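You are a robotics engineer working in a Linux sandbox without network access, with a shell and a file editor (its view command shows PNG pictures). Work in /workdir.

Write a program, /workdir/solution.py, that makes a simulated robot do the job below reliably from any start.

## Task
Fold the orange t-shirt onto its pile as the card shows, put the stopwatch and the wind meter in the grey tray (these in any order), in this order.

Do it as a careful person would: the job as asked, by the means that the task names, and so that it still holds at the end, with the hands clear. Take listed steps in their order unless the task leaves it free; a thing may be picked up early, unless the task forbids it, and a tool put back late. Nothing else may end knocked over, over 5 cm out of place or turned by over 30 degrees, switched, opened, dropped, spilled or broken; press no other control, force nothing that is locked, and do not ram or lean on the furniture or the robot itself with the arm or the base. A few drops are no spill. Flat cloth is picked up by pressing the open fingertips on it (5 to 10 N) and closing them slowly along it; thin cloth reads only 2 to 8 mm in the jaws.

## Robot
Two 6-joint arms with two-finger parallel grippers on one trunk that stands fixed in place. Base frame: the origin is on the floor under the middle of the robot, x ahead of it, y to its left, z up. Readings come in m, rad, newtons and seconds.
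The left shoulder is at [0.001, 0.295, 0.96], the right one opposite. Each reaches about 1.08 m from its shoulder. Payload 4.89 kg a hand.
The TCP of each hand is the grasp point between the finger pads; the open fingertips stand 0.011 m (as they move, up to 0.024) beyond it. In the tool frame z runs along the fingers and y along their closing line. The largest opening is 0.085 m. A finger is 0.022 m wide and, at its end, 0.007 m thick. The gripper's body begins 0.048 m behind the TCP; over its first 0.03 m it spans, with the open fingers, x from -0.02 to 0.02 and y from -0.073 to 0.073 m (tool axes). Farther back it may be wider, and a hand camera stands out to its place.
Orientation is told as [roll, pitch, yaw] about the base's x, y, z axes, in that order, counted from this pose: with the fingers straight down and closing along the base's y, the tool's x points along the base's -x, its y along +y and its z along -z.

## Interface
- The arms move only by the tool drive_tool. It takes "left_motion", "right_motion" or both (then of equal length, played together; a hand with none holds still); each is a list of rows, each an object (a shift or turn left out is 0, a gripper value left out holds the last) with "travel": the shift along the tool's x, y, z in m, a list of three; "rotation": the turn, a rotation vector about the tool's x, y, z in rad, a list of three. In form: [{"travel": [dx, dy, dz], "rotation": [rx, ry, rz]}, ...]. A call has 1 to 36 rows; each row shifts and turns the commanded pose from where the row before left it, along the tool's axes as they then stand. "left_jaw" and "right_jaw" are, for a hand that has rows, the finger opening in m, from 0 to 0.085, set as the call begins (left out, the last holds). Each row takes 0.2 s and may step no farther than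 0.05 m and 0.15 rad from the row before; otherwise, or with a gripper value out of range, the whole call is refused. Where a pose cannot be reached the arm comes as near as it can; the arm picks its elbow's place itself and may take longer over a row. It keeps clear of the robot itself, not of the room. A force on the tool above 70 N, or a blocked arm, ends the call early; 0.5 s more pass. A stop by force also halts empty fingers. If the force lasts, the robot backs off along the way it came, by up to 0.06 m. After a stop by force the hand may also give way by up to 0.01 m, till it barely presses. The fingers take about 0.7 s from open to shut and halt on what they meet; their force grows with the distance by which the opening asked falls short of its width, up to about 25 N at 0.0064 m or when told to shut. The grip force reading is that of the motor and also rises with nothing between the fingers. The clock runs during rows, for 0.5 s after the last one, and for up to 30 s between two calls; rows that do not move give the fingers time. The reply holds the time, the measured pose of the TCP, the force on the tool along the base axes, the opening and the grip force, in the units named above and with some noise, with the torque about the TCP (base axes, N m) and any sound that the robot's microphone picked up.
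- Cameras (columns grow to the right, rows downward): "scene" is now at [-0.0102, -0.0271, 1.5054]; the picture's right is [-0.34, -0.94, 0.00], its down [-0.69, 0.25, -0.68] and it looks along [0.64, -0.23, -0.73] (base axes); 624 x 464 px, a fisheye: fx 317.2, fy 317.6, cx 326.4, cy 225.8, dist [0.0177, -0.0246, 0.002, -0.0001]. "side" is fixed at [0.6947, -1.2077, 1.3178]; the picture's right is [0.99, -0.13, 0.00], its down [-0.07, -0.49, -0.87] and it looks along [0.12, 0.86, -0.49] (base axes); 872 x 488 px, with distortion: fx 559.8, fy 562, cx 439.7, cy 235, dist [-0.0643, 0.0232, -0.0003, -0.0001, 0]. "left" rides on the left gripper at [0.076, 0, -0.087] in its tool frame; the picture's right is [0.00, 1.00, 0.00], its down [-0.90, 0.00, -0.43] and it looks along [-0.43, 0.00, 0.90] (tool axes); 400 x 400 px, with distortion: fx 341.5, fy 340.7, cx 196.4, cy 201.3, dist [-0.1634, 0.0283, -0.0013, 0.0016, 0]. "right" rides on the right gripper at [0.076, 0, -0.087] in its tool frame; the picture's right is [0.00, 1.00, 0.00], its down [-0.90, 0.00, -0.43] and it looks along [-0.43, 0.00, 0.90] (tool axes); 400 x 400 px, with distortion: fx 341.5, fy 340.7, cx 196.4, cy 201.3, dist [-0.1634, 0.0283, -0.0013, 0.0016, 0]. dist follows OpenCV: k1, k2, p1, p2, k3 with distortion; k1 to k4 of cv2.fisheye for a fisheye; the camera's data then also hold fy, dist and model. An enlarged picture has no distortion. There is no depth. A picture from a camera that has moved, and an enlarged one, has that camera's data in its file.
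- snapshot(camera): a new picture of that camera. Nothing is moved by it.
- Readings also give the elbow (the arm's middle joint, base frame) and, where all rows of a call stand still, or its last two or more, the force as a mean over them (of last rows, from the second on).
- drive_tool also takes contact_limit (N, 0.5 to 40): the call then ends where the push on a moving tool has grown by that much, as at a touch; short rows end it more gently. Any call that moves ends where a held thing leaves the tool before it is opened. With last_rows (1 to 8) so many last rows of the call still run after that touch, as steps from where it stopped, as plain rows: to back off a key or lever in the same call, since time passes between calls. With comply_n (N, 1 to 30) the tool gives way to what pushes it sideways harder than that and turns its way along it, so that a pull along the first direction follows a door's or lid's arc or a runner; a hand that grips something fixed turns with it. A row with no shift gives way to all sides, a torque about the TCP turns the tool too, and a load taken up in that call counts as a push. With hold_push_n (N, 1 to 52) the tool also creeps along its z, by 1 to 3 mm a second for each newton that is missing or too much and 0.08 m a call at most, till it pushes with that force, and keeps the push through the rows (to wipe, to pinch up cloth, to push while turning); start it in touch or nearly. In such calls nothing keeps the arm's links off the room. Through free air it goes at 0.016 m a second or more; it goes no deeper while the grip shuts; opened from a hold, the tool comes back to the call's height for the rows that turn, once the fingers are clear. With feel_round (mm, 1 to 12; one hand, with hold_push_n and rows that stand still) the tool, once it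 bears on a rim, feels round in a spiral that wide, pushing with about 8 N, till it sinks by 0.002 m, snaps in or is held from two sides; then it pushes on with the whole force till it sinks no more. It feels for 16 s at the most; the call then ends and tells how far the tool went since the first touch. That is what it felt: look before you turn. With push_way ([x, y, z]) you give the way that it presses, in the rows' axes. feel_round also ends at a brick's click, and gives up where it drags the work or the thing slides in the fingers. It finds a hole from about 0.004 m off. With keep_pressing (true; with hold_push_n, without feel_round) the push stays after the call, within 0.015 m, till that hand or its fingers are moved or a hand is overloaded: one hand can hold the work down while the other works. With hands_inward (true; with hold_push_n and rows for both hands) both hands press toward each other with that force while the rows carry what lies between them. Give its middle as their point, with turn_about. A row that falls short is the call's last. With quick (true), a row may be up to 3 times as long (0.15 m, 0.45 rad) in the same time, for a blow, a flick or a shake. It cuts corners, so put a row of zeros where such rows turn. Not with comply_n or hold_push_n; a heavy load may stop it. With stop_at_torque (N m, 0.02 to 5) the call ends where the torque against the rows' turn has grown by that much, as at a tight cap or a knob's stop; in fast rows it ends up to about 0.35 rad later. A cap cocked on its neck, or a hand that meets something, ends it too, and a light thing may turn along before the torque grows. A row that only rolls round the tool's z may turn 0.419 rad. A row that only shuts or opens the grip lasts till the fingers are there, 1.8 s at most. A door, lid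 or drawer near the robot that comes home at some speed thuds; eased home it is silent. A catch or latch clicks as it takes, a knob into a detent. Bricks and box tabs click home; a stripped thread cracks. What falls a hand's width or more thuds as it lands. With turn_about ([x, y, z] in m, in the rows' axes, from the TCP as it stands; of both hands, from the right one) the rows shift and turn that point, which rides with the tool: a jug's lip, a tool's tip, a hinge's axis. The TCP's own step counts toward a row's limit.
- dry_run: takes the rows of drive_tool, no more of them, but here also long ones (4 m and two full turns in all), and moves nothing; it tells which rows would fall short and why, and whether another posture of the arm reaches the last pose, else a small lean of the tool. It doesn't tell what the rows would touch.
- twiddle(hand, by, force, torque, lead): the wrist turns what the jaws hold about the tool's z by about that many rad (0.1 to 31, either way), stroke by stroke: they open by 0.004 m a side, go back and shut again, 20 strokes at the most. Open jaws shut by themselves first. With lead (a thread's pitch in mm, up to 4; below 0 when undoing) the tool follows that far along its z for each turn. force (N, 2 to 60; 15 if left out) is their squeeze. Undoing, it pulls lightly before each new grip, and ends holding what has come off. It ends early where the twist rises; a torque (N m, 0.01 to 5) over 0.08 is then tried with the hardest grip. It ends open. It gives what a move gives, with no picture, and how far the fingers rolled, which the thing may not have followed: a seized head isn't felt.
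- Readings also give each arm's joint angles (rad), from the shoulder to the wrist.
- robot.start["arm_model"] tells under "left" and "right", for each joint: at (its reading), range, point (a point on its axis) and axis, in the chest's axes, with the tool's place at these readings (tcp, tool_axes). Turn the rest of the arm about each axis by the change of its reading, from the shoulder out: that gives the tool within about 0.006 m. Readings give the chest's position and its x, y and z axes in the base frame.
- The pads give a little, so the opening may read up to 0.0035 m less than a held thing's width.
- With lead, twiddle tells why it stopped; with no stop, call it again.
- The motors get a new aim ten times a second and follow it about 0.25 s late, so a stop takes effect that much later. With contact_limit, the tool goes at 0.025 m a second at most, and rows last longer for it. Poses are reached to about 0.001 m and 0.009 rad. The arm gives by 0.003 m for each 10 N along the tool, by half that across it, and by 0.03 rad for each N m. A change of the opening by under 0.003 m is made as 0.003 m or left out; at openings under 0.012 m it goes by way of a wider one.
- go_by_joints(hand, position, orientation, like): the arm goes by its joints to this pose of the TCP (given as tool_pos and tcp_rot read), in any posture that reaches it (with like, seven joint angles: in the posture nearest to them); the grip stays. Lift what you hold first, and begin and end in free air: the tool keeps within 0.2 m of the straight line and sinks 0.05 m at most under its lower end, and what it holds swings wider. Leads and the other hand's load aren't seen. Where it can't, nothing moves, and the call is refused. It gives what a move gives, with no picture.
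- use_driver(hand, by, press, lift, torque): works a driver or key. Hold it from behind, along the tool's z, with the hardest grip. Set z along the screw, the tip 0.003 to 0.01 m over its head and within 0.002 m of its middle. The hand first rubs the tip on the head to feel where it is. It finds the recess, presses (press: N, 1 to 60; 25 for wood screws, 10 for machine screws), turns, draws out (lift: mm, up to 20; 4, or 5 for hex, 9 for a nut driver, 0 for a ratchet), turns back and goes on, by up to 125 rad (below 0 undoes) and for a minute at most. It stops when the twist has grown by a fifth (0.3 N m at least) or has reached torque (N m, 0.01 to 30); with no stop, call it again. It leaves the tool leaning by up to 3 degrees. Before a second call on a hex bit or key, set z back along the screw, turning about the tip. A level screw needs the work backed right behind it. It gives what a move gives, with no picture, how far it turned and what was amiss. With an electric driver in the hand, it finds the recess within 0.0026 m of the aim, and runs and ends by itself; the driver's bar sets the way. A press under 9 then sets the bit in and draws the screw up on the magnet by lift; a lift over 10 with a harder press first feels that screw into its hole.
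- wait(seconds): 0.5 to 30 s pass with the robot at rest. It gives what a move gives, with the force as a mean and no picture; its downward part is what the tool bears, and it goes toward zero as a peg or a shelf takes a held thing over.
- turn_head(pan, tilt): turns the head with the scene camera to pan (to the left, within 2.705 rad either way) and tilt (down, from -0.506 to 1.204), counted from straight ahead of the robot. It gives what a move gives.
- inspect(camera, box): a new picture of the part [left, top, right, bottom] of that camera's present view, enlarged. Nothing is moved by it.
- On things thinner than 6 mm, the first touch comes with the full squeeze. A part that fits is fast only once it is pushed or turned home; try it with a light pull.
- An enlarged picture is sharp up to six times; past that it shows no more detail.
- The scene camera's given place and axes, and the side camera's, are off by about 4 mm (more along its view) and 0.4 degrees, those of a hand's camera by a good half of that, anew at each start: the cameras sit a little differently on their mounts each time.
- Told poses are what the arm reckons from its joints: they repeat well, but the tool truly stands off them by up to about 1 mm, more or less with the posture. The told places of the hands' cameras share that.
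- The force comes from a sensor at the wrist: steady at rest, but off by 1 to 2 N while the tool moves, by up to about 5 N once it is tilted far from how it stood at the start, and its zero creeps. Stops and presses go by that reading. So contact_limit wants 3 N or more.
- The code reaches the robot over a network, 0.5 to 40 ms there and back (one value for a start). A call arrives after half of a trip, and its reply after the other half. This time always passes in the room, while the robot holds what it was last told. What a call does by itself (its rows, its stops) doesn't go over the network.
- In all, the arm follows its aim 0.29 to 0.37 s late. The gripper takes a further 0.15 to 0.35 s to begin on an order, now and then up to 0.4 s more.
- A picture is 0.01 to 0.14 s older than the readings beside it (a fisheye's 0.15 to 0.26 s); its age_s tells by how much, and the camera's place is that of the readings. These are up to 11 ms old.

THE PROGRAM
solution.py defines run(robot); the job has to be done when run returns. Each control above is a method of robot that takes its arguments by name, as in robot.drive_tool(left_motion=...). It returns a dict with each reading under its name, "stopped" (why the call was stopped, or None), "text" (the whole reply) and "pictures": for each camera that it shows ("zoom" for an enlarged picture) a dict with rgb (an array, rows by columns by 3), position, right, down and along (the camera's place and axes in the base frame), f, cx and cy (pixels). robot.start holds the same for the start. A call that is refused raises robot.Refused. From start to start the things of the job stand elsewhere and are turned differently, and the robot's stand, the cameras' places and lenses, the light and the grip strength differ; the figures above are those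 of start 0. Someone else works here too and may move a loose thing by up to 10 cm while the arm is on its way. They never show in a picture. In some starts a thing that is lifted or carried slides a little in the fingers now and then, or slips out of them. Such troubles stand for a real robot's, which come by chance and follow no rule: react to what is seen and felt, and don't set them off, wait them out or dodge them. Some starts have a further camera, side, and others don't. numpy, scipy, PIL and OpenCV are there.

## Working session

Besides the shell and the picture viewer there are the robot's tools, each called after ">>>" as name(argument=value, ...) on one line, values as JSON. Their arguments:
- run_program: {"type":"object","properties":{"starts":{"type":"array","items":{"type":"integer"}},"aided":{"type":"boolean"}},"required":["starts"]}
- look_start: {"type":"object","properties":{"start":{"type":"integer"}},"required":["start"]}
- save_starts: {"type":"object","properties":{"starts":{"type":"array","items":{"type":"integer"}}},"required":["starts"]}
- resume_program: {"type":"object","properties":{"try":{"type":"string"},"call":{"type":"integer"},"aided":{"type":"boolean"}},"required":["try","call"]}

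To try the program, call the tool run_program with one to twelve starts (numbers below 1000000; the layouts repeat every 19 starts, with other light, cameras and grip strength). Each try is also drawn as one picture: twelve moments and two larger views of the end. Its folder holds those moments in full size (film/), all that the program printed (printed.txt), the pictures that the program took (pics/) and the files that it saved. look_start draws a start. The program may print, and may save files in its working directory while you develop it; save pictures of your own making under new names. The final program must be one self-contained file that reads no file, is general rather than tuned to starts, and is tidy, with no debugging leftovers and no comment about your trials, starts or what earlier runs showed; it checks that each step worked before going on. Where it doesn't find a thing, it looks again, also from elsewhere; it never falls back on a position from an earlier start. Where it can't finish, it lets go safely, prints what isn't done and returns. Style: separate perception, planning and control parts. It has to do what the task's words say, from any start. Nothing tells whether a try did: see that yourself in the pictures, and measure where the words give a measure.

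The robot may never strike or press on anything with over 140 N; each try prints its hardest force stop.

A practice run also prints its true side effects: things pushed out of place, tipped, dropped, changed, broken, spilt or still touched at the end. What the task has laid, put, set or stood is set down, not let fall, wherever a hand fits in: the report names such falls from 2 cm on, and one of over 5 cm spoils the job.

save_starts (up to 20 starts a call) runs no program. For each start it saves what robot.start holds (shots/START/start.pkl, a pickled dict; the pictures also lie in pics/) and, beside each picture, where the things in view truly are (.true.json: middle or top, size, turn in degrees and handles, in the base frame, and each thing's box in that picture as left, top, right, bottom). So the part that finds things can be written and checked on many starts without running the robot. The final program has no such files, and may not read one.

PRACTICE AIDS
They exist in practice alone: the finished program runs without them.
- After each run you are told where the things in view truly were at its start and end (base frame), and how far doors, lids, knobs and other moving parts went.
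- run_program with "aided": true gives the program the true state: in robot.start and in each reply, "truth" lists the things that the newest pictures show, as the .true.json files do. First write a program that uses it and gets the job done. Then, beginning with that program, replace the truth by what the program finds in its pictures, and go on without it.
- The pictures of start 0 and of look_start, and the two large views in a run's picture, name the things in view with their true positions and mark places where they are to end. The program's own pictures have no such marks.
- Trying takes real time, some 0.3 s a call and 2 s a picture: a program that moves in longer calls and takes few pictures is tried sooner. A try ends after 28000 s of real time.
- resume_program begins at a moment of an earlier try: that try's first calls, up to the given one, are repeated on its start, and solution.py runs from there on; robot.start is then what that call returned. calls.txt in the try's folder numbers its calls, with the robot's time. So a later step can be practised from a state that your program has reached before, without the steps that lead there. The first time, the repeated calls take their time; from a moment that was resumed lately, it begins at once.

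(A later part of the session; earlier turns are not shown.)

```bash
cd /workdir && ls && ls src exp runs && wc -l src/*.py && cat mk.sh && cat src/a_geom.py
```

```text
__pycache__
dump.py
exp
kin.py
lib.py
lib2.py
lib3.py
mk.sh
mock.py
mock2.py
mock3.py
old
per.py
pics
rect.py
rep.sh
runs
search.py
sheet.py
shots
solution.py
src
start0
t.py
t2.py
tp.py
exp:
e1.py
e10.py
e11.py
e11a.py
e12.py
e13.py
e14.py
e2.py
e3.py
e4.py
e5.py
e6.py
e7.py
e8.py
e9.py

runs:
002_start0
003_start3
004_start11
004_start13
004_start8
005_start13
006_start13
006_start2
006_start6
006_start8
007_start0
007_start1
007_start10
007_start11
007_start13
007_start17
007_start2
007_start3
007_start4
007_start6
007_start8
007_start9
008_start0
008_start1
008_start10
008_start11
008_start13
008_start17
008_start2
008_start3
008_start4
008_start6
008_start8
008_start9
009_start0
009_start1
009_start11
009_start13
009_start17
009_start2
009_start4
009_start6
009_start8
010_start0
010_start1
010_start11
010_start13
010_start2
010_start3
010_start4
010_start6
010_start8
011_start0
011_start1
011_start11
011_start13
011_start17
011_start2
011_start3
011_start4
011_start5
012_start0
012_start1
012_start11
012_start13
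012_start17
012_start2
012_start3
012_start4
012_start5
012_start6
012_start8
012_start9
013_start0
013_start1
013_start11
013_start13
013_start17
013_start2
013_start3
013_start4
013_start5
013_start6
013_start8
013_start9
014_start0
015_start0
015_start1
015_start13
015_start17
015_start2
015_start3
015_start4
015_start5
015_start6
015_start7
015_start8
015_start9
016_start0
016_start1
016_start11
016_start13
016_start17
016_start2
016_start3
016_start4
016_start5
016_start6
016_start8
016_start9
017_start8
018_start19
018_start23
018_start25
018_start27
018_start30
018_start32
018_start35
018_start48
019_start27
020_start27
021_start19
021_start25
021_start30
021_start32
021_start48
021_start54

src:
a_geom.py
b_see.py
c_plan.py
d_ctrl.py
keys.py
z_dev.py
  206 src/a_geom.py
  227 src/b_see.py
  430 src/c_plan.py
  120 src/d_ctrl.py
    1 src/keys.py
   28 src/z_dev.py
 1012 total
cat src/a_geom.py src/b_see.py src/c_plan.py src/d_ctrl.py src/z_dev.py src/keys.py exp/$1.py > solution.py
import collections
import itertools

import cv2
import numpy as np
from scipy.optimize import least_squares
from scipy.spatial.transform import Rotation

HANDS = ("left", "right")
UP = np.array([0.0, 0.0, 1.0])
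TOOL_DOWN = np.diag([-1.0, 1.0, -1.0])
TIP = 0.024                      # shut fingertips beyond the TCP
FINGER_WIDTH = 0.022
FINGER_THICKNESS = 0.007
WIDE_OPEN = 0.085
CAMERA_PLACE = np.array([0.076, 0.0, -0.087])

SHIRT, PILE, TRAY, STOPWATCH, WIND_METER = "t-shirt", "pile", "tray", "stopwatch", "wind meter"
SIZES = {SHIRT: (0.49, 0.55, 0.003), PILE: (0.244, 0.215, 0.041), TRAY: (0.14, 0.14, 0.025),
         STOPWATCH: (0.055, 0.055, 0.018), WIND_METER: (0.10, 0.04, 0.019)}     # length, width, height


class Trouble(Exception):
    """A step did not work and trying again did not help."""


# --------------------------------------------------------------------------
# Geometry and the arms' model
# --------------------------------------------------------------------------

def other(hand):
    return HANDS[hand == "left"]


def dot(a, b):
    return (a * b).sum(-1)


def unit(a):
    a = np.asarray(a, float)
    return a / np.linalg.norm(a, axis=-1, keepdims=True)


def flat(a):
    return np.asarray(a, float) * [1, 1, 0]


def distance(a, b):
    """The level distance between points."""
    return np.linalg.norm(flat(a - b), axis=-1)


def left_of(a):
    return a[..., [1, 0, 2]] * [-1, 1, 0]


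def heading(a):
    return np.arctan2(a[..., 1], a[..., 0])


def direction(angle):
    angle = np.asarray(angle, float)
    return np.stack([np.cos(angle), np.sin(angle), 0 * angle], -1)


def wrap(angle):
    return (angle + np.pi) % (2 * np.pi) - np.pi


class Frame:
    """A level frame on the table: a point and a direction ahead."""

    def __init__(self, origin, angle):
        self.origin, self.angle = np.array(origin, float), float(angle)
        self.ahead = direction(self.angle)
        self.left = left_of(self.ahead)

    def at(self, ahead, left=0.0, up=0.0):
        return self.origin + ahead * self.ahead + left * self.left + up * UP

    def local(self, points):
        offset = np.asarray(points) - self.origin
        return np.stack([offset @ self.ahead, offset @ self.left], -1)

    def moved(self, ahead=0.0, left=0.0, turn=0.0):
        return Frame(self.at(ahead, left), self.angle + turn)

    def toward(self, goal, share):
        return Frame(self.origin + share * flat(goal.origin - self.origin),
                     self.angle + share * wrap(goal.angle - self.angle))

    def facing(self, angle, step):
        """The frame turned by whole steps so that it points most nearly along `angle`."""
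        return self.moved(turn=step * np.round(wrap(angle - self.angle) / step))

    def grid(self, length, width, count=7):
        """Points that cover a rectangle about the origin."""
        steps = np.linspace(-0.5, 0.5, count)
        return self.at(length * steps[:, None, None], width * steps[:, None]).reshape(-1, 3)

    def outside(self, points, length, width):
        """How far points lie outside a rectangle about the origin."""
        return np.linalg.norm(np.maximum(np.abs(self.local(points)) - [length / 2, width / 2], 0), axis=-1)


def grip_frame(line, lean=0.0, pitch=0.0, flip=1):
    """Tool axes for fingers that close across the level `line`.

    `pitch` tips the fingers along the line, `lean` to its left; `flip` turns
    the hand by half a turn about them.
    """
    lean = np.asarray(lean, float)[..., None]
    pitch = np.asarray(pitch, float)[..., None]
    side = left_of(line)
    y = (side * np.cos(lean) + UP * np.sin(lean)) * flip
    z = (side * np.sin(lean) - UP * np.cos(lean)) * np.cos(pitch) + line * np.sin(pitch)
    y = np.broadcast_to(y, z.shape)
    return np.stack([np.cross(y, z), y, z], -1)


def tip_length(opening):
    """How far the fingertips stand beyond the TCP at this opening."""
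    return 0.0245 - 0.0135 * (opening / WIDE_OPEN) ** 2.2


def tip_pose(tip, axes, opening=0.0):
    """The pose that puts the point between the fingertips at `tip`."""
    return tip - tip_length(opening) * axes[:, 2], axes


def tip_sag(axes, opening):
    """How far the lowest fingertip corner lies under the point between the tips."""
    return abs(axes[2, 0]) * FINGER_WIDTH / 2 + abs(axes[2, 1]) * (opening / 2 + FINGER_THICKNESS)


class Arm:
    """Closed-form model of one arm (elbow up), with its links as capsules."""

    RADII = np.array([0.06, 0.062, 0.045, 0.045, 0.045, 0.045, 0.028, 0.022, 0.014])

    def __init__(self, model, chest):
        points, axes = np.array(model["point"]), np.array(model["axis"])
        normal = axes[1]
        self.base = points[0] + chest
        self.sign = -np.sign(axes[0][2])
        self.upper = np.linalg.norm(np.cross(points[3] - points[1], normal))
        self.fore = np.linalg.norm(np.cross(points[4] - points[3], normal))
        self.wrist_offset = (points[5] - points[0]) @ normal
        self.upper_offset = (points[1] - points[0]) @ normal
        self.wrist = abs((points[6] - points[5]) @ axes[5])
        self.tool = abs((np.array(model["tcp"]) - points[5]) @ axes[6])
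        self.roll_limit = min(np.abs(model["range"][6]).min(), np.pi) - 0.12

    def solve(self, p, axes):
        """Spare reach outward and inward, the two last joint angles and the links at the given poses."""
        p = np.broadcast_to(p, axes.shape[:-1])
        x, y, z = axes[..., 0], axes[..., 1], axes[..., 2]
        centre = p - self.tool * z
        out = centre - self.base
        radius = np.hypot(out[..., 0], out[..., 1])
        ahead = direction(heading(out) - np.arcsin(np.clip(self.wrist_offset / radius, -1, 1)))
        side = left_of(ahead)
        link = unit(np.cross(z, side))
        wrist2 = centre - self.wrist * link
        wrist1 = wrist2 - self.wrist_offset * side
        far, high = dot(wrist1 - self.base, ahead), (wrist1 - self.base)[..., 2]
        span = np.hypot(far, high)
        bend = np.arccos(np.clip((span**2 - self.upper**2 - self.fore**2) / (2 * self.upper * self.fore), -1, 1))
        rise = np.arctan2(far, high) - np.arctan2(self.fore * np.sin(bend), self.upper + self.fore * np.cos(bend))
        elbow = self.base + self.upper * (np.sin(rise)[..., None] * ahead + np.cos(rise)[..., None] * UP)
        shift = self.upper_offset * side
        links = [(self.base + shift, elbow + shift), (elbow + 1.1 * shift, elbow), (elbow, wrist1),
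                 (wrist1 - 0.02 * np.sign(self.wrist_offset) * side, wrist2), (wrist2 - 0.02 * link, centre),
                 (centre - 0.02 * z, p - 0.125 * z), (p - 0.075 * z - 0.035 * y, p - 0.075 * z + 0.035 * y),
                 (p - 0.11 * z, p - 0.095 * z + 0.078 * x), (p - 0.07 * z, p)]
        return {"reach": self.upper + self.fore - span,
                "room": span - 0.18,
                "swing": np.arcsin(np.clip(dot(z, side), -1, 1)),
                "roll": np.arctan2(-dot(y, link), -dot(x, link)),
                "links": np.stack([np.stack(ends, -2) for ends in links], -3)}

    def spheres(self, p, axes):
        """Rows of centre and radius that enclose the arm and its open fingers."""
        fingers = [[p + axes @ [0, 0.058 * side, -0.06], p + axes @ [0, 0.048 * side, 0.006]] for side in (-1, 1)]
        links = np.concatenate([self.solve(p, axes)["links"][:-2], fingers, [[self.base, self.base - 0.17 * UP]]])
        centres = links[:, :1] + (links[:, 1:] - links[:, :1]) * np.linspace(0, 1, 9)[:, None]
        radii = np.r_[self.RADII[:5] + 0.012, self.RADII[5:7], 0.014, 0.014, 0.075]
        return np.column_stack([centres.reshape(-1, 3), radii.repeat(9)])


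def gap(state_a, state_b):
    """The least distance between the two arms."""
    a, b = state_a["links"], state_b["links"]
    along = np.linspace(0, 1, 7)[:, None]
    points = (a[..., :1, :] + (a[..., 1:, :] - a[..., :1, :]) * along)[..., :, None, :, :]
    start = b[..., None, :, :1, :]
    axis = b[..., None, :, 1:, :] - start
    foot = np.clip(dot(points - start, axis) / dot(axis, axis), 0, 1)[..., None]
    apart = np.linalg.norm(points - start - foot * axis, axis=-1).min(-1)
    return (apart - Arm.RADII[:, None] - Arm.RADII).min((-1, -2))


def lowest(state):
    """The height of the arm's lowest part, the fingers apart."""
    return (state["links"][..., :-1, :, 2].min(-1) - Arm.RADII[:-1]).min(-1)
```

```bash
cd /workdir && cat src/c_plan.py
```

```text
# --------------------------------------------------------------------------
# Planning
# --------------------------------------------------------------------------

ARM_GAP = 0.035
PINCH_PITCH = 0.44               # the most that a pinching hand may be tipped
FOLD_WIDTH = 0.194
Z_OVERRUN = 0.025                # how far past the far fold line the hands go when they lay the Z
CROSS_FOLD = -0.015              # the cross fold's place, from the strip's middle toward the collar
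TOP_HALF = 0.255                 # from the cross fold to the collar
CROSS_INSET = 0.045              # the cross fold is pinched this far in from the edges, to take the flaps along
SIDE_OPENING, CROSS_OPENING = 0.036, 0.06
PILE_SPIN = 0.022                # how far off its middle the pile is pushed to turn by 1 rad in a metre


class Track:
    """The way of one hand's fingertips, with the tilts wanted and how much each matters."""

    def __init__(self, tips, line, lean=0.0, pitch=0.0, firm_lean=0.5, firm_pitch=0.3, steady=(1.5, 1.5)):
        self.tips, self.steady = np.array(tips, float), steady
        count = len(self.tips)
        self.line = np.broadcast_to(line, (count, 3)).copy()
        self.want = np.array([np.broadcast_to(v, count) for v in (lean, pitch)], float)
        self.firm = np.array([np.broadcast_to(v, count) for v in (firm_lean, firm_pitch)], float)


class Plan:
    """Poses for each hand at each key of a motion."""

    def __init__(self, tracks, axes, flips, cost, slack):
        self.tips = {h: tracks[h].tips for h in tracks}
        self.axes, self.flips, self.cost, self.slack = axes, flips, cost, slack
        self.easy = slack > -0.002 and cost < 4
        self.first = None

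    def poses(self, start, stop=None, opening=0.0):
        return {h: [tip_pose(*key, opening) for key in zip(self.tips[h][start:stop], self.axes[h][start:stop])]
                for h in self.tips}


def fit_tilts(arms, tracks, flips, floor, pinches, steps):
    """Tilt the hands as little as will keep them in reach, off the table and apart.

    The first `pinches` keys are pinches. With two of them, the hands are
    taken to come one after the other, so they may overlap at key 0.
    """
    hands = list(tracks)
    want = np.array([tracks[h].want for h in hands])
    firm = np.array([tracks[h].firm for h in hands])
    steady = np.array([tracks[h].steady for h in hands])[..., None]

    def evaluate(x):
        tilts = x.reshape(x.shape[:-1] + want.shape)
        axes, states, slack = {}, {}, []
        for i, h in enumerate(hands):
            lean, pitch = tilts[..., i, 0, :], tilts[..., i, 1, :]
            axes[h] = grip_frame(tracks[h].line, lean, pitch, flips[h])
            state = states[h] = arms[h].solve(tracks[h].tips - TIP * axes[h][..., 2], axes[h])
            slack += [state["reach"] - 0.012, state["room"], lowest(state) - floor,
                      0.1 * (arms[h].roll_limit - np.abs(np.unwrap(state["roll"]))),
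                      0.1 * (1.25 - np.abs(state["swing"])),
                      0.1 * (PINCH_PITCH - np.abs(pitch[..., :pinches]))]
        if len(hands) == 2:
            slack.append((gap(*states.values()) - ARM_GAP)[..., max(pinches - 1, 0):])
        return tilts - want, axes, np.concatenate(slack, -1)

    def residuals(x):
        off, _, slack = evaluate(x)
        shape = x.shape[:-1] + (-1,)
        return np.concatenate([300 * np.minimum(slack, 0), (firm * off).reshape(shape),
                               (steady * np.diff(off)).reshape(shape)], -1)

    def jacobian(x):
        values = residuals(np.vstack([x, x + 1e-4 * np.eye(len(x))]))
        return (values[1:] - values[0]).T / 1e-4

    x = least_squares(residuals, want.ravel(), jacobian, max_nfev=steps, ftol=2e-3).x
    _, axes, slack = evaluate(x)
    return Plan(tracks, axes, flips, 0.5 * (residuals(x) ** 2).sum(), slack.min())


def best_plan(arms, choices, floor, pinches=2):
    """The cheapest plan among several sets of tracks, each hand turned either way round.

    A choice is (tracks, first). With two hands, key 0 is the pinch of the hand
    `first` and key 1 that of the other, for which the first may lean aside.
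    """
    trials = []
    for tracks, first in choices:
        usable = []
        for h, track in tracks.items():
            alone = [fit_tilts(arms, {h: track}, {h: flip}, floor, pinches, 8) for flip in (1, -1)]
            least = min(plan.cost for plan in alone)
            usable.append([plan.flips[h] for plan in alone if plan.cost < 2 * least + 1])
        for flips in itertools.product(*usable):
            flips = dict(zip(tracks, flips))
            trials.append((fit_tilts(arms, tracks, flips, floor, pinches, 6).cost, tracks, flips, first))
    trials.sort(key=lambda trial: trial[0])
    plans = []
    for _, tracks, flips, first in trials[:3]:
        plans.append(fit_tilts(arms, tracks, flips, floor, pinches, 40))
        plans[-1].first = first
        if plans[-1].cost < 0.3:
            break
    return min(plans, key=lambda plan: plan.cost)


def after_pinch(tracks, first):
    """Prefix the tracks with the key at which the hand `first` pinches alone."""
    out = {}
    for h, track in tracks.items():
        keys = np.r_[0, np.arange(len(track.tips))]
        out[h] = Track(track.tips[keys], track.line[keys], *track.want[:, keys], *track.firm[:, keys])
        out[h].want[0, :2] = 0
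        out[h].firm[0, :2] = 20, (0.6 if h == first else 20)
    return out, first


def reach_along(arm, start, way, limit):
    """How far from `start` along the level `way` the hand stays within `limit` of its shoulder."""
    offset = flat(start - arm.base)
    return np.sqrt(max(limit**2 - (offset @ left_of(way)) ** 2, 0)) - offset @ way


def lift_and_lay(hands, start, goal, span, way, lift, lay):
    """Tracks for two hands that hold a fold line: lift it, carry it and lay it down.

    `start` and `goal` stand midway between the hands and point to the second
    one. `lift` has rows of (share of the carry, height); `lay` has rows of
    (place, height, lean, firmness), the place counted toward the goal's side `way`.
    """
    progress, rise = np.array(lift, float).T
    place, height, lean, firm = np.array(lay, float).T
    laid = goal.origin + np.outer(way * place, goal.left) + np.outer(height, UP)
    lifted = start.origin + np.outer(progress, flat(laid[0] - start.origin)) + np.outer(rise, UP)
    lines = direction(start.angle + np.r_[progress, np.ones(len(lay))] * wrap(goal.angle - start.angle))
    lean, firm = np.r_[0 * rise, -way * lean], np.r_[0.3 + 0 * rise, firm]
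    return {h: Track(np.vstack([lifted, laid]) + sign * span / 2 * lines, lines, lean, 0, firm, 0.25)
            for h, sign in zip(hands, (-1, 1))}


def sides_in_tracks(arms, shirt, strip, side, hem_hand):
    """Lift the shirt by one side's fold line and lay it down in a Z, both sides folded to its back.

    `shirt` and `strip` are frames at the hem's middle, before and after; `side`
    is 1 for the shirt's left fold line as seen from the hem, -1 for its right.
    """
    top_hand = other(hem_hand)
    low = 0.022
    high = min(0.452, reach_along(arms[top_hand], shirt.at(0, side * FOLD_WIDTH / 2), shirt.ahead, 1.012))
    start, goal = (frame.moved((low + high) / 2, side * FOLD_WIDTH / 2) for frame in (shirt, strip))
    lift = [(0, 0), (0, 0.06), (0.03, 0.15), (0.2, 0.26), (0.45, 0.35), (0.7, 0.39)]
    turn = -FOLD_WIDTH - Z_OVERRUN
    lay = [(0.0, 0.39, 0, 0.4), (-0.035, 0.36, 0, 0.4), (-0.13, 0.275, 0, 0.4), (turn, 0.222, 0, 0.4),
           (turn, 0.197, 0, 0.4), (-0.15, 0.147, 0.15, 0.4), (-0.09, 0.087, 0.3, 0.4), (-0.04, 0.04, 0.45, 0.4),
           (-0.01, 0.014, 0.5, 0.4), (0.025, 0.016, 0.5, 0.4), (0.03, 0.11, 0.3, 0.2)]
    return lift_and_lay((hem_hand, top_hand), start, goal, high - low, side, lift, lay)


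def halve_tracks(strip, pile, edges, span, depth):
    """Lift the strip by its cross fold till both halves hang, and lay them on the pile, the hem half underneath.

    `strip` is a frame at the strip's middle; `edges` are the hands for its
    right and left edge. The fold lies `depth` deep in the fingers.
    """
    fold, goal = strip.moved(CROSS_FOLD), Frame(pile.at(-0.119, 0, SIZES[PILE][2]), pile.angle)
    hang = TOP_HALF - depth
    top = SIZES[PILE][2] + hang + 0.04
    keys = [(fold, 0, 0, 0.3), (fold, 0.05, 0, 0.3), (fold.moved(-0.02), 0.2, 0, 0.3)]
    keys += [(fold.moved(-0.02).toward(goal.moved(TOP_HALF), share), top, 0, 0.3) for share in (0, 0.35, 0.7, 1)]
    lay = [(hang, hang, 0.1, 0.3), (0.8 * hang, 0.86 * hang, 0.25, 0.3), (0.5 * hang, 0.58 * hang, 0.5, 0.3),
           (0.06, 0.075, 0.7, 0.4), (0.02, 0.035, 0.9, 0.5), (0.0, 0.016, 1.0, 0.7),
           (-0.035 - depth, 0.024, 1.0, 0.7), (-0.045 - depth, 0.1, 0.7, 0.2)]
    keys += [(goal.moved(ahead + depth), *rest) for ahead, *rest in lay]
    frames, heights, lean, firm = zip(*keys)
    return {h: Track([f.at(0, sign * span / 2, z) for f, z in zip(frames, heights)], [f.left for f in frames],
                     -np.array(lean), 0, firm, 0.25) for h, sign in zip(edges, (-1, 1))}


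def plan_sides_in(arms, shirt, strip, side, hem_hand):
    tracks = sides_in_tracks(arms, shirt, strip, side, hem_hand)
    return best_plan(arms, [after_pinch(tracks, hem_hand)], shirt.origin[2] + 0.01)


def plan_halving(arms, strip, width, pile, edges):
    tracks = halve_tracks(strip, pile, edges, width - 2 * CROSS_INSET, (CROSS_OPENING - SIDE_OPENING) / 2)
    return best_plan(arms, [after_pinch(tracks, first) for first in HANDS], strip.origin[2] + 0.015)


def strain(arm, points, limit):
    """How awkward points are for an arm: 0 well within its reach, 1 at the inner or at the outer `limit`."""
    far = distance(np.array(points), arm.base)
    return max(0, (far.max() - limit) / 0.07 + 1, (0.42 - far.min()) / 0.07)


def handiest(arms, points):
    """The hand for which the points are least awkward."""
    return min(HANDS, key=lambda h: strain(arms[h], points, 0.7) + 5 * strain(arms[h], points, 1.0))


def slide_way(start, goal):
    """The frames through which the pile is slid: straight out of its place first, and only then turning."""
    out = start.moved(np.clip(start.local(goal.origin)[0] / 2, -0.09, 0))
    return [start] + [out.toward(goal, share) for share in np.linspace(0, 1, 7)]


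Layout = collections.namedtuple("Layout", "strip side hem_hand pile edges")


def layouts(arms, shirt, home, room):
    """Places for the strip and for the pile at which both hands can work on them, the easiest first.

    `room` tells what share of some points lies on free table.
    """
    length, strips, piles = SIZES[SHIRT][0], [], []
    turns = np.radians([0, 30, -30, 45, -45, 60, -60, 75, -75, 90, -90])
    for turn, ahead, left in itertools.product(turns, np.arange(0, 0.13, 0.015), np.arange(-0.42, 0.43, 0.035)):
        strip = shirt.moved(ahead, left, turn)
        if room(strip.moved(length / 2).grid(length, FOLD_WIDTH)) < 1:
            continue
        for side, hem, edges in itertools.product((1, -1), HANDS, (HANDS, HANDS[::-1])):
            across = side * np.array([[FOLD_WIDTH / 2], [-FOLD_WIDTH / 2 - Z_OVERRUN]])
            strains = [strain(arms[h], shirt.at(place, across[:1]), 1.03) for h, place in ((hem, 0.022), (other(hem), 0.43))]
            if max(strains) < 1:
                strains += [strain(arms[h], strip.at(place, across), 1.09) for h, place in ((hem, 0.022), (other(hem), 0.44))]
                strains += [strain(arms[h], [strip.at(0.23, y)], 1.01) for h, y in zip(edges, (-0.05, 0.05))]
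                if max(strains) < 1:
                    cost = np.square(strains).sum() + abs(turn) + 2 * abs(left) + 5 * ahead
                    strips.append((cost, strip, side, hem, edges))
    for turn, ahead, left in itertools.product(turns, np.arange(0, 0.33, 0.015), np.arange(-0.39, 0.4, 0.03)):
        pile = home.moved(-ahead, left, turn)
        for edges in (HANDS, HANDS[::-1]):
            strains = [strain(arms[h], pile.at(np.array([[-0.1], [0.136]]), y), 1.095) for h, y in zip(edges, (-0.05, 0.05))]
            if max(strains) < 1 and room(pile.grid(0.17, 0.15)) == 1:
                cost = 2 * np.square(strains).sum() + 2 * abs(turn) + 4 * abs(left) + ahead
                piles.append((cost + 10 * (1 - room(pile.grid(*SIZES[PILE][:2]))), pile, edges))
    strips, piles = (sorted(options, key=lambda option: option[0])[:600] for options in (strips, piles))
    swept = [np.vstack([f.grid(*SIZES[PILE][:2]) for f in slide_way(home, pile)[::2] + [pile]]) for _, pile, _ in piles]
    pairs = [(a[0] + b[0], i, j) for i, a in enumerate(strips) for j, b in enumerate(piles) if a[4] == b[2]]
    for _, i, j in sorted(pairs):
        (_, strip, side, hem, edges), pile = strips[i], piles[j][1]
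        if strip.moved(length / 2).outside(swept[j], length, FOLD_WIDTH).min() > 0.04:
            yield Layout(strip, side, hem, pile, edges)


def choose_layout(arms, shirt, home, room):
    """The easiest layout for which both folds can be planned in full."""
    sides, halves = {}, {}
    for layout in layouts(arms, shirt, home, room):
        key = layout[:3]
        if key not in sides:
            sides[key] = plan_sides_in(arms, shirt, *key).easy
        if sides[key] and halves.get(layout[3:], True):
            middle = layout.strip.moved(SIZES[SHIRT][0] / 2)
            halves[layout[3:]] = plan_halving(arms, middle, FOLD_WIDTH, layout.pile, layout.edges).easy
            if halves[layout[3:]]:
                return layout
        if len(sides) + len(halves) > 40:
            break
    raise Trouble("there is no place where both hands can fold the shirt")


def parking_place(view, free, passable, start, radius, arm):
    """The nearest place in easy reach with `radius` of free table round it and a straight way to it."""
    space, way = (cv2.distanceTransform(mask.astype("u1"), cv2.DIST_L2, 5) * view.cell for mask in (free, passable))
    spots = view.points[(space > radius) & (np.abs(distance(view.points, arm.base) - 0.65) < 0.21)]
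    spots = spots[np.argsort(distance(spots, start.origin))]
    lines = start.origin + (spots - start.origin)[:, None] * np.linspace(0, 1, 30)[:, None]
    clear = way[view.cells(lines)].min(-1) > min(radius, way[view.cells(start.origin)]) - 0.02
    if clear.any():
        return Frame([*spots[clear][0][:2], start.origin[2]], start.angle)


def pushed(wall, offset, length):
    """Shift (ahead, left) and turn of the pile in its own frame when it is pushed by `length`.

    The push goes at the angle `wall` from its ahead, and `offset` to the left of its middle.
    """
    turn = -length * offset / PILE_SPIN
    chord = length * np.sinc(turn / 2 / np.pi)
    return chord * np.cos(wall + turn / 2), chord * np.sin(wall + turn / 2), turn


def pushes(pile, goal):
    """The best push against the rear wall and each side: what it gains, its wall, its offset and the pile's way."""
    def amiss(ahead, left, turn):
        x, y = np.moveaxis(goal.local(pile.at(ahead[..., None], left[..., None])), -1, 0)
        return np.sqrt(0.5 * x**2 + y**2 + (0.35 * wrap(pile.angle + turn - goal.angle)) ** 2) + 3 * np.maximum(x, 0)

    offset, length = (a.ravel() for a in np.meshgrid(np.linspace(-0.07, 0.07, 57), np.arange(0, 0.36, 0.002)))
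    found = []
    for wall in (0, np.pi / 2, -np.pi / 2):
        misses = amiss(*pushed(wall, offset, length))
        best = misses.argmin()
        way = [pile.moved(*pushed(wall, offset[best], step)) for step in np.linspace(0, length[best], 6)]
        found.append((misses[0] - misses[best], wall, offset[best], way))
    return sorted(found, key=lambda push: -push[0])


def plan_push(arms, hand, wall, offset, way):
    """The narrow sides of the open fingers come down behind a wall of the pile and push it along its way."""
    frames = [f.moved(turn=wall) for f in way]
    back, aside, low = -(SIZES[PILE][wall != 0] + FINGER_WIDTH) / 2, np.clip(offset, -0.045, 0.045), 0.0055
    tips = [frames[0].at(back - 0.025, aside, height) for height in (0.03, low)] + [f.at(back, aside, low) for f in frames]
    tips += [frames[-1].at(back - 0.02, aside, low + 0.005), frames[-1].at(back - 0.025, aside, 0.1)]
    track = Track(tips, [f.ahead for f in frames[:1] * 2 + frames + frames[-1:] * 2], 0, 0.22, 30, 3)
    return fit_tilts(arms, {hand: track}, {hand: 1}, way[0].origin[2] + 0.008, 0, 40)


def plan_slide(arms, hand, way):
    """The open fingertips press on the middle of the pile and take it along its way."""
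    tips = [f.at(0, 0, SIZES[PILE][2]) for f in way]
    choices = [({hand: Track(tips, direction([f.angle + turn for f in way]), 0, 0, 30, 0.4)}, hand) for turn in (0, np.pi / 2)]
    return best_plan(arms, choices, way[0].origin[2] + 0.01, len(way))


def plan_carry(arms, hand, grips):
    """The cheapest of several grips, each a frame at the start and one at the goal; the hand's tilt stays as it is."""
    choices = []
    for start, goal in grips:
        way = [start.toward(goal, share) for share in np.linspace(0, 1, 2 + int(distance(start.origin, goal.origin) / 0.05))]
        choices.append(({hand: Track([f.origin for f in way], [f.ahead for f in way], 0, 0, 1.0, 0.4, (30, 30))}, hand))
    return best_plan(arms, choices, grips[0][0].origin[2], 0)


def tray_grips(start, goal, pile):
    """Grips on the tray's walls, leaving out those near the pile."""
    pairs = [[f.moved(turn=turn).moved(0, SIZES[TRAY][0] / 2 - 0.002) for f in (start, goal.facing(start.angle, np.pi / 2))]
             for turn in np.arange(4) * np.pi / 2]
    pairs.sort(key=lambda pair: -min(pile.outside(f.origin, *SIZES[PILE][:2]) for f in pair))
    return pairs[:3]


def small_grips(name, start, goal):
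    """Grips across the wind meter, or across the stopwatch beside its buttons."""
    grips = [start.moved(turn=turn) for turn in ((0,) if name == WIND_METER else (0, 0.35, -0.35))]
    return [(grip, goal.facing(grip.angle, np.pi)) for grip in grips]


def tray_places(tray, pile, toward):
    """Grip frames for the two things side by side in the tray, the wind meter on the side away from `toward`."""
    tray = tray.facing(heading(pile.origin - tray.origin), np.pi / 2)
    side = np.sign(tray.local(toward)[1])
    return {WIND_METER: tray.moved(0, -0.028 * side), STOPWATCH: tray.moved(0, 0.029 * side, np.pi / 2)}


def glide(arm, start, goal, level):
    """Poses from start to goal: straight, but round the shoulder, above `level`, the wrist turning the way it can."""
    def split(axes):
        axis = np.cross(-UP, axes[:, 2])
        swing = axis / max(np.linalg.norm(axis), 1e-9) * np.arccos(np.clip(-axes[2, 2], -1, 1))
        return swing, heading(-Rotation.from_rotvec(-swing).apply(axes[:, 0]))

    share = np.linspace(0, 1, 11)[:, None]
    before = goal[0] + goal[1][:, 2] * max(level - goal[0][2], 0) / min(goal[1][2, 2], -0.7)
    ends = np.array([start[0], before])
    (near, far), (first, last) = distance(ends, arm.base), heading(ends - arm.base)
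    sweep, along = np.clip(abs(last - first), 1e-3, 3), share[:, 0]
    radius = np.sin(sweep) / (np.sin((1 - along) * sweep) / near + np.sin(along * sweep) / far)
    radius, angle = np.maximum(radius, min(near, far, 0.45)), first + along * (last - first)
    height = np.interp(along, [0, 1], np.maximum(ends[:, 2], level))
    (swing0, twist0), (swing1, twist1) = split(start[1]), split(goal[1])
    swings = Rotation.from_rotvec(swing0 + share * (swing1 - swing0))
    options = []
    for extra in (0, -2 * np.pi, 2 * np.pi):
        twists = Rotation.from_rotvec((twist0 + share * (wrap(twist1 - twist0) + extra)) * UP)
        axes = (swings * twists).as_matrix() @ TOOL_DOWN
        points = flat(arm.base) + radius[:, None] * direction(angle) + np.outer(height, UP)
        for _ in range(3):
            state = arm.solve(points, axes)
            points -= np.maximum(0.008 - state["reach"], 0)[:, None] * direction(angle)
            points += np.maximum(-state["room"], 0)[:, None] * (direction(angle) + UP)
        options.append((np.abs(np.unwrap(state["roll"])).max(), points, axes))
    _, points, axes = min(options, key=lambda option: option[0])
    return list(zip(points, axes)) + [goal]


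def free_ways(arms, now, goals, rests, level):
    """Ways to `goals` on which the arms keep apart: together, in turn, or by way of `rests`."""
    def schedule(stages):
        ways, at = {h: [] for h in HANDS}, dict(now)
        for stage in stages:
            moves = {h: glide(arms[h], at[h], pose, level) for h, pose in stage.items()}
            count = len(next(iter(moves.values())))
            for h in HANDS:
                ways[h] += moves.get(h, [at[h]] * count)
            at.update(stage)
        dense = subdivide(now, ways, 0.04, 0.2)
        states = [arms[h].solve(*map(np.array, zip(*dense[h]))) for h in HANDS]
        moving = {h: ways[h] for h in HANDS if any(h in stage for stage in stages)}
        return gap(*states).min(), moving

    ends = {**rests, **goals}
    orders = [[goals]]
    if len(ends) == 2:
        orders += [[ends]] + [[{h: ends[h]}, {other(h): ends[other(h)]}] for h in HANDS]
        orders += [[{h: rests[h]}, {other(h): ends[other(h)]}, {h: ends[h]}] for h in rests]
    orders += [[{h: rests[h]}, {h: goals[h]}] for h in goals if h in rests]
    clear = min(ARM_GAP - 0.006, gap(*(arms[h].solve(*now[h]) for h in HANDS)) - 0.003)
    best = (0.018, None)
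    for order in orders:
        least, ways = schedule(order)
        if least >= clear:
            return ways
        best = max(best, (least, ways), key=lambda option: option[0])
    return best[1]


def view_pose(arm, state, centre, height, along=None):
    """A pose from which the hand's camera sees `centre` from `height` above, clear of the fingers.

    With `along`, the picture's rows run that way.
    """
    out = heading(centre - arm.base)
    if along is None:
        yaws = out + np.radians(np.arange(-90, 91, 15))
    else:
        yaws = heading(along) + np.radians([-100, -90, -80, 80, 90, 100])
    yaw, lean, pitch = (a.ravel() for a in np.meshgrid(yaws, *[np.radians(np.arange(-45, 46, 5))] * 2))
    axes = grip_frame(direction(yaw), lean, pitch)
    sight = axes @ unit([-0.28, 0, 0.96])
    points = centre + sight * height / sight[:, 2:] - axes @ CAMERA_PLACE
    solved = arm.solve(points, axes)
    cost = (np.arccos(-sight[:, 2]) + 0.04 * np.abs(solved["roll"] - state["roll"])
            + 50 * np.maximum(0.02 - np.minimum(solved["reach"], solved["room"]), 0)
            + 10 * np.maximum(np.abs(solved["roll"]) - arm.roll_limit, 0))
    best = np.argmin(cost)
    return points[best], axes[best]
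```

```bash
cd /workdir && cat src/b_see.py
```

```text
# --------------------------------------------------------------------------
# Perception
# --------------------------------------------------------------------------

def project(picture, points):
    """The pixels at which a picture shows points of the base frame."""
    offset = points - np.asarray(picture["position"])
    depth = np.maximum(offset @ np.asarray(picture["along"]), 1e-3)
    x, y = offset @ np.asarray(picture["right"]) / depth, offset @ np.asarray(picture["down"]) / depth
    k = picture.get("dist")
    if k is not None and picture.get("model") == "fisheye":
        radius = np.hypot(x, y) + 1e-9
        angle = np.arctan(radius)
        scale = angle * np.polyval([*k[3::-1], 1], angle**2) / radius
        x, y = x * scale, y * scale
    elif k is not None:
        square = np.minimum(x * x + y * y, 1.5)
        scale = 1 + k[0] * square + k[1] * square**2 + k[4] * square**3
        x, y = (x * scale + 2 * k[2] * x * y + k[3] * (square + 2 * x * x),
                y * scale + k[2] * (square + 2 * y * y) + 2 * k[3] * x * y)
    return picture["f"] * x + picture["cx"], picture.get("fy", picture["f"]) * y + picture["cy"]


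class TopView:
    """A map of the level plane through `centre`, drawn from pictures; the table's white is 1."""

    def __init__(self, centre, half, cell, pictures):
        steps = np.arange(-half, half, cell)
        x, y = np.meshgrid(centre[0] - steps, centre[1] - steps, indexing="ij")
        self.points, self.cell = np.stack([x, y, np.full_like(x, centre[2])], -1), cell
        self.centre = np.array(centre, float)
        self.rgb, self.sharpness = np.zeros(self.points.shape, "f4"), np.zeros(x.shape)
        for picture in pictures:
            self.add(picture)

    @property
    def seen(self):
        return self.sharpness > 0

    def add(self, picture):
        """Draw in what a picture shows better than the earlier ones, leaving out what the arms hide."""
        rgb, eye = picture["rgb"].astype("f4"), np.asarray(picture["position"])
        light = rgb.min(-1)
        white = np.median(rgb[light >= np.percentile(light, 80)], axis=0)
        column, row = (a.astype("f4") for a in project(picture, self.points))
        rays = unit(self.points - eye)
        facing = rays @ np.asarray(picture["along"])
        shown = (facing > 0.55) & (column > 2) & (column < rgb.shape[1] - 3) & (row > 2) & (row < rgb.shape[0] - 3)
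        for *centre, radius in picture["arms"]:
            shown &= rays @ (centre - eye) < np.sqrt(max(dot(centre - eye, centre - eye) - radius**2, 0))
        sharpness = shown * facing * rays[..., 2] / (self.centre[2] - eye[2])
        better = sharpness > self.sharpness
        self.rgb[better] = cv2.remap(rgb / white, column, row, cv2.INTER_LINEAR)[better]
        self.sharpness[better] = sharpness[better]

    def cells(self, points):
        """The indices of the cells in which points lie."""
        index = np.round((self.points[0, 0] - points)[..., :2] / self.cell).astype(int)
        return tuple(np.moveaxis(index.clip(0, len(self.points) - 1), -1, 0))

    def morph(self, mask, how, size):
        kernel = cv2.getStructuringElement(cv2.MORPH_ELLIPSE, (round(size / self.cell) | 1,) * 2)
        return cv2.morphologyEx(mask.astype("u1"), how, kernel) > 0

    def blobs(self, mask, least, most):
        """The patches of a mask, holes filled, whose area lies between the bounds; the most central first."""
        patches = []
        for contour in cv2.findContours(mask.astype("u1"), cv2.RETR_EXTERNAL, cv2.CHAIN_APPROX_NONE)[0]:
            if least < cv2.contourArea(contour) * self.cell**2 < most:
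                patches.append(cv2.drawContours(np.zeros(mask.shape, "u1"), [contour], 0, 1, -1) > 0)
        return sorted(patches, key=lambda patch: distance(self.middle(patch), self.centre))

    def middle(self, patch):
        return self.points[patch].mean(0)

    def outline(self, patch):
        """The points of a patch's border, but for those where the view ends."""
        inner, seen = (self.morph(mask, cv2.MORPH_ERODE, size * self.cell) for mask, size in ((patch, 3), (self.seen, 7)))
        return self.points[patch & ~inner & seen]

    def colour(self, name):
        """Where the map has the colour of the thing named."""
        red, green, blue = np.moveaxis(self.rgb, -1, 0)
        if name == STOPWATCH:
            return (green - blue > 0.22 * green + 0.04) & (green > 0.82 * red) & (green < 1.15 * red)
        if name == WIND_METER:
            return (green - red > 0.15 * green + 0.03) & (green - blue > 0.1 * green)
        orange = (red - blue > 0.22 * (red + green + blue)) & (red > 0.25) & (green < 0.75 * red)
        return self.morph(orange, cv2.MORPH_OPEN, 3 * self.cell)

    def bare(self):
        """Where the map shows nothing but the table's white, in light or shade."""
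        return (self.rgb.min(-1) > 0.62) & (np.ptp(self.rgb, axis=-1) < 0.16)


def fit_box(outline, angle):
    """The middle of a folded shape that points about along `angle`, with its length and width."""
    def misfit(trial):
        local = Frame(outline[0], trial).local(outline)
        edges = np.percentile(local, [4, 96], axis=0)
        return np.minimum(np.abs(local[:, None] - edges).min((1, 2)), 0.012).mean()

    frame = Frame(outline[0], min(angle + np.radians(np.arange(-25, 25, 0.25)), key=misfit))
    local = frame.local(outline)
    low, high = np.percentile(local, [4, 96], axis=0)
    x, y = (local - (low + high) / 2).T
    sides, ends = np.abs(x) < 0.4 * (high - low)[0], np.abs(y) < 0.4 * (high - low)[1]
    right, left = np.median(local[sides & (y < 0), 1]), np.median(local[sides & (y > 0), 1])
    near, far = np.median(local[ends & (x < 0), 0]), np.percentile(local[ends & (x > 0), 0], 92)
    return frame.moved((near + far) / 2, (left + right) / 2), far - near, left - right


def find_shirt(view):
    """The spread shirt's frame: at the middle of its hem, pointing to the collar."""
    for patch in view.blobs(view.colour(SHIRT), 0.14, 0.28):
        points = view.points[patch][::23]

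        def symmetry(frame):
            return patch[view.cells(points - 2 * frame.local(points)[:, 1:] * frame.left)].mean()

        frame = max((Frame(view.middle(patch), angle) for angle in np.radians(np.arange(0, 180))), key=symmetry)
        x, y = frame.local(points).T
        frame = frame.moved(turn=np.pi * ((x * y**2).mean() < 0))
        for _ in range(2):
            x, y = frame.local(view.outline(patch)).T
            hem = np.median(x[(x < x.min() + 0.05) & (np.abs(y) < 0.14)])
            body = (x > hem + 0.03) & (x < hem + 0.24)
            sides = [body & (side * y > 0.1) for side in (-1, 1)]
            if min(side.sum() for side in sides) < 20:
                return None
            slope, offset = np.mean([np.polyfit(x[side] - hem, y[side], 1) for side in sides], 0)
            frame = frame.moved(hem, offset, np.arctan(slope))
        return frame


def find_pile(view):
    """The pile's middle, pointing to the collars: away from the print, which lies toward the fold."""
    for patch in view.blobs(view.colour(PILE), 0.035, 0.09):
        white = view.morph(patch, cv2.MORPH_ERODE, 0.02) & (view.rgb[..., 2] > 0.45)
        outline = view.outline(patch)
        if white.any() and len(outline) * view.cell > 0.55:
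            return fit_box(outline, heading(view.middle(patch) - view.middle(white)))[0]


def find_small(view, name):
    """The middle of the wind meter, pointing along it, or of the stopwatch, pointing to its buttons."""
    length, width, _ = SIZES[name]
    mask = view.morph(view.colour(name), cv2.MORPH_CLOSE, 0.024)
    for patch in view.blobs(mask, 0.35 * length * width, 2 * length * width):
        middle, sides, angle = cv2.minAreaRect(view.points[patch][:, :2].astype("f4"))
        if abs(max(sides) - length) > 0.025 or min(sides) > width + 0.025:
            continue
        frame = Frame([*middle, view.centre[2]], np.radians(angle + 90 * (sides[1] > sides[0])))
        if name == STOPWATCH:
            ring = np.abs(distance(view.points, frame.origin) - width / 2 - 0.003) < 0.003
            buttons = ring & view.seen & (view.rgb.max(-1) < 0.33)
            if buttons.any():
                frame = Frame(frame.origin, heading(view.middle(buttons) - frame.origin))
        return frame


def find_tray(view):
    """The tray's middle, square with its walls: four dark bands between a light floor and the table."""
    band, half = 3.5 * view.cell, SIZES[TRAY][0] / 2 - 0.005 + 2 * view.cell
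    light = np.where(view.seen, view.rgb.max(-1), 0.8)
    steps = np.arange(-int(0.115 / view.cell), int(0.115 / view.cell) + 1) * view.cell
    offsets = -np.stack(np.meshgrid(steps, steps, [0], indexing="ij"), -1)[:, :, 0]

    def mean_over(image, weights):
        return cv2.filter2D(image.astype("f4"), -1, (weights / weights.sum()).astype("f4"))

    middle = distance(offsets, 0) < 0.035
    floor = mean_over(light, middle)
    grey = mean_over((np.ptp(view.rgb, axis=-1) < 0.14) & view.seen, middle) > 0.9
    blemish = np.sqrt(np.maximum(mean_over(light**2, middle) - floor**2, 0)) + 0.1 * distance(view.points, view.centre)

    def best_at(angle):
        contrasts = []
        for wall in angle + np.arange(4) * np.pi / 2:
            out, along = np.moveaxis(Frame([0, 0, 0], wall).local(offsets), -1, 0)
            outer, inner = (mean_over(light, np.maximum(1 - 2 * np.abs((out - half) / band - side), 0) * (np.abs(along) < 0.055))
                            for side in (0.5, -0.5))
            contrasts.append(np.minimum(outer, floor + 0.1) - inner)
        score = grey * (0.7 * np.min(contrasts, 0) + 0.3 * np.mean(contrasts, 0) - 0.7 * blemish)
        return score.max(), angle, view.points.reshape(-1, 3)[score.argmax()]

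    rough = max(map(best_at, np.radians(np.arange(0, 90, 5))), key=lambda fit: fit[0])
    score, angle, place = max(map(best_at, rough[1] + np.radians(np.arange(-3, 4))), key=lambda fit: fit[0])
    if score > 0.11 - 12 * view.cell:
        return Frame(place, angle)


def find(name, view):
    """The frame of the thing named, or None where the map does not show it."""
    if name in (STOPWATCH, WIND_METER):
        return find_small(view, name)
    return {SHIRT: find_shirt, PILE: find_pile, TRAY: find_tray}[name](view)


def glimpse(name, view):
    """Where the thing named may be, though the map shows it only roughly or in part."""
    if name == TRAY:
        frame = find_tray(view)
        return frame and frame.origin
    length, width, _ = SIZES[name]
    mask = view.colour(name) if name in (SHIRT, PILE) else view.morph(view.colour(name), cv2.MORPH_CLOSE, 0.024)
    for patch in view.blobs(mask, 0.33 * length * width, 1.8 * length * width):
        return view.middle(patch)


def measure_fold(view, angle):
    """The middle, length and width of the folded cloth in view, and how far any of it sticks out at the sides."""
    for patch in view.blobs(view.colour(SHIRT), 0.035, 0.3):
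        outline = view.outline(patch)
        frame, length, width = fit_box(outline, angle)
        return frame, length, width, np.abs(frame.local(outline)[:, 1]).max() - width / 2
    raise Trouble("the shirt is not where it was laid")


def place_in_hand(view, name, grip):
    """How far along the grip's line the middle of the thing in the fingers lies."""
    along, across = grip.local(view.points[view.colour(name)]).T
    along = along[(np.abs(across) < 0.013) & (np.abs(along) < SIZES[name][0] / 2 + 0.03)]
    if len(along) and abs(np.ptp(along) - SIZES[name][0]) < 0.012:
        return (along.min() + along.max()) / 2
    return 0.0
```

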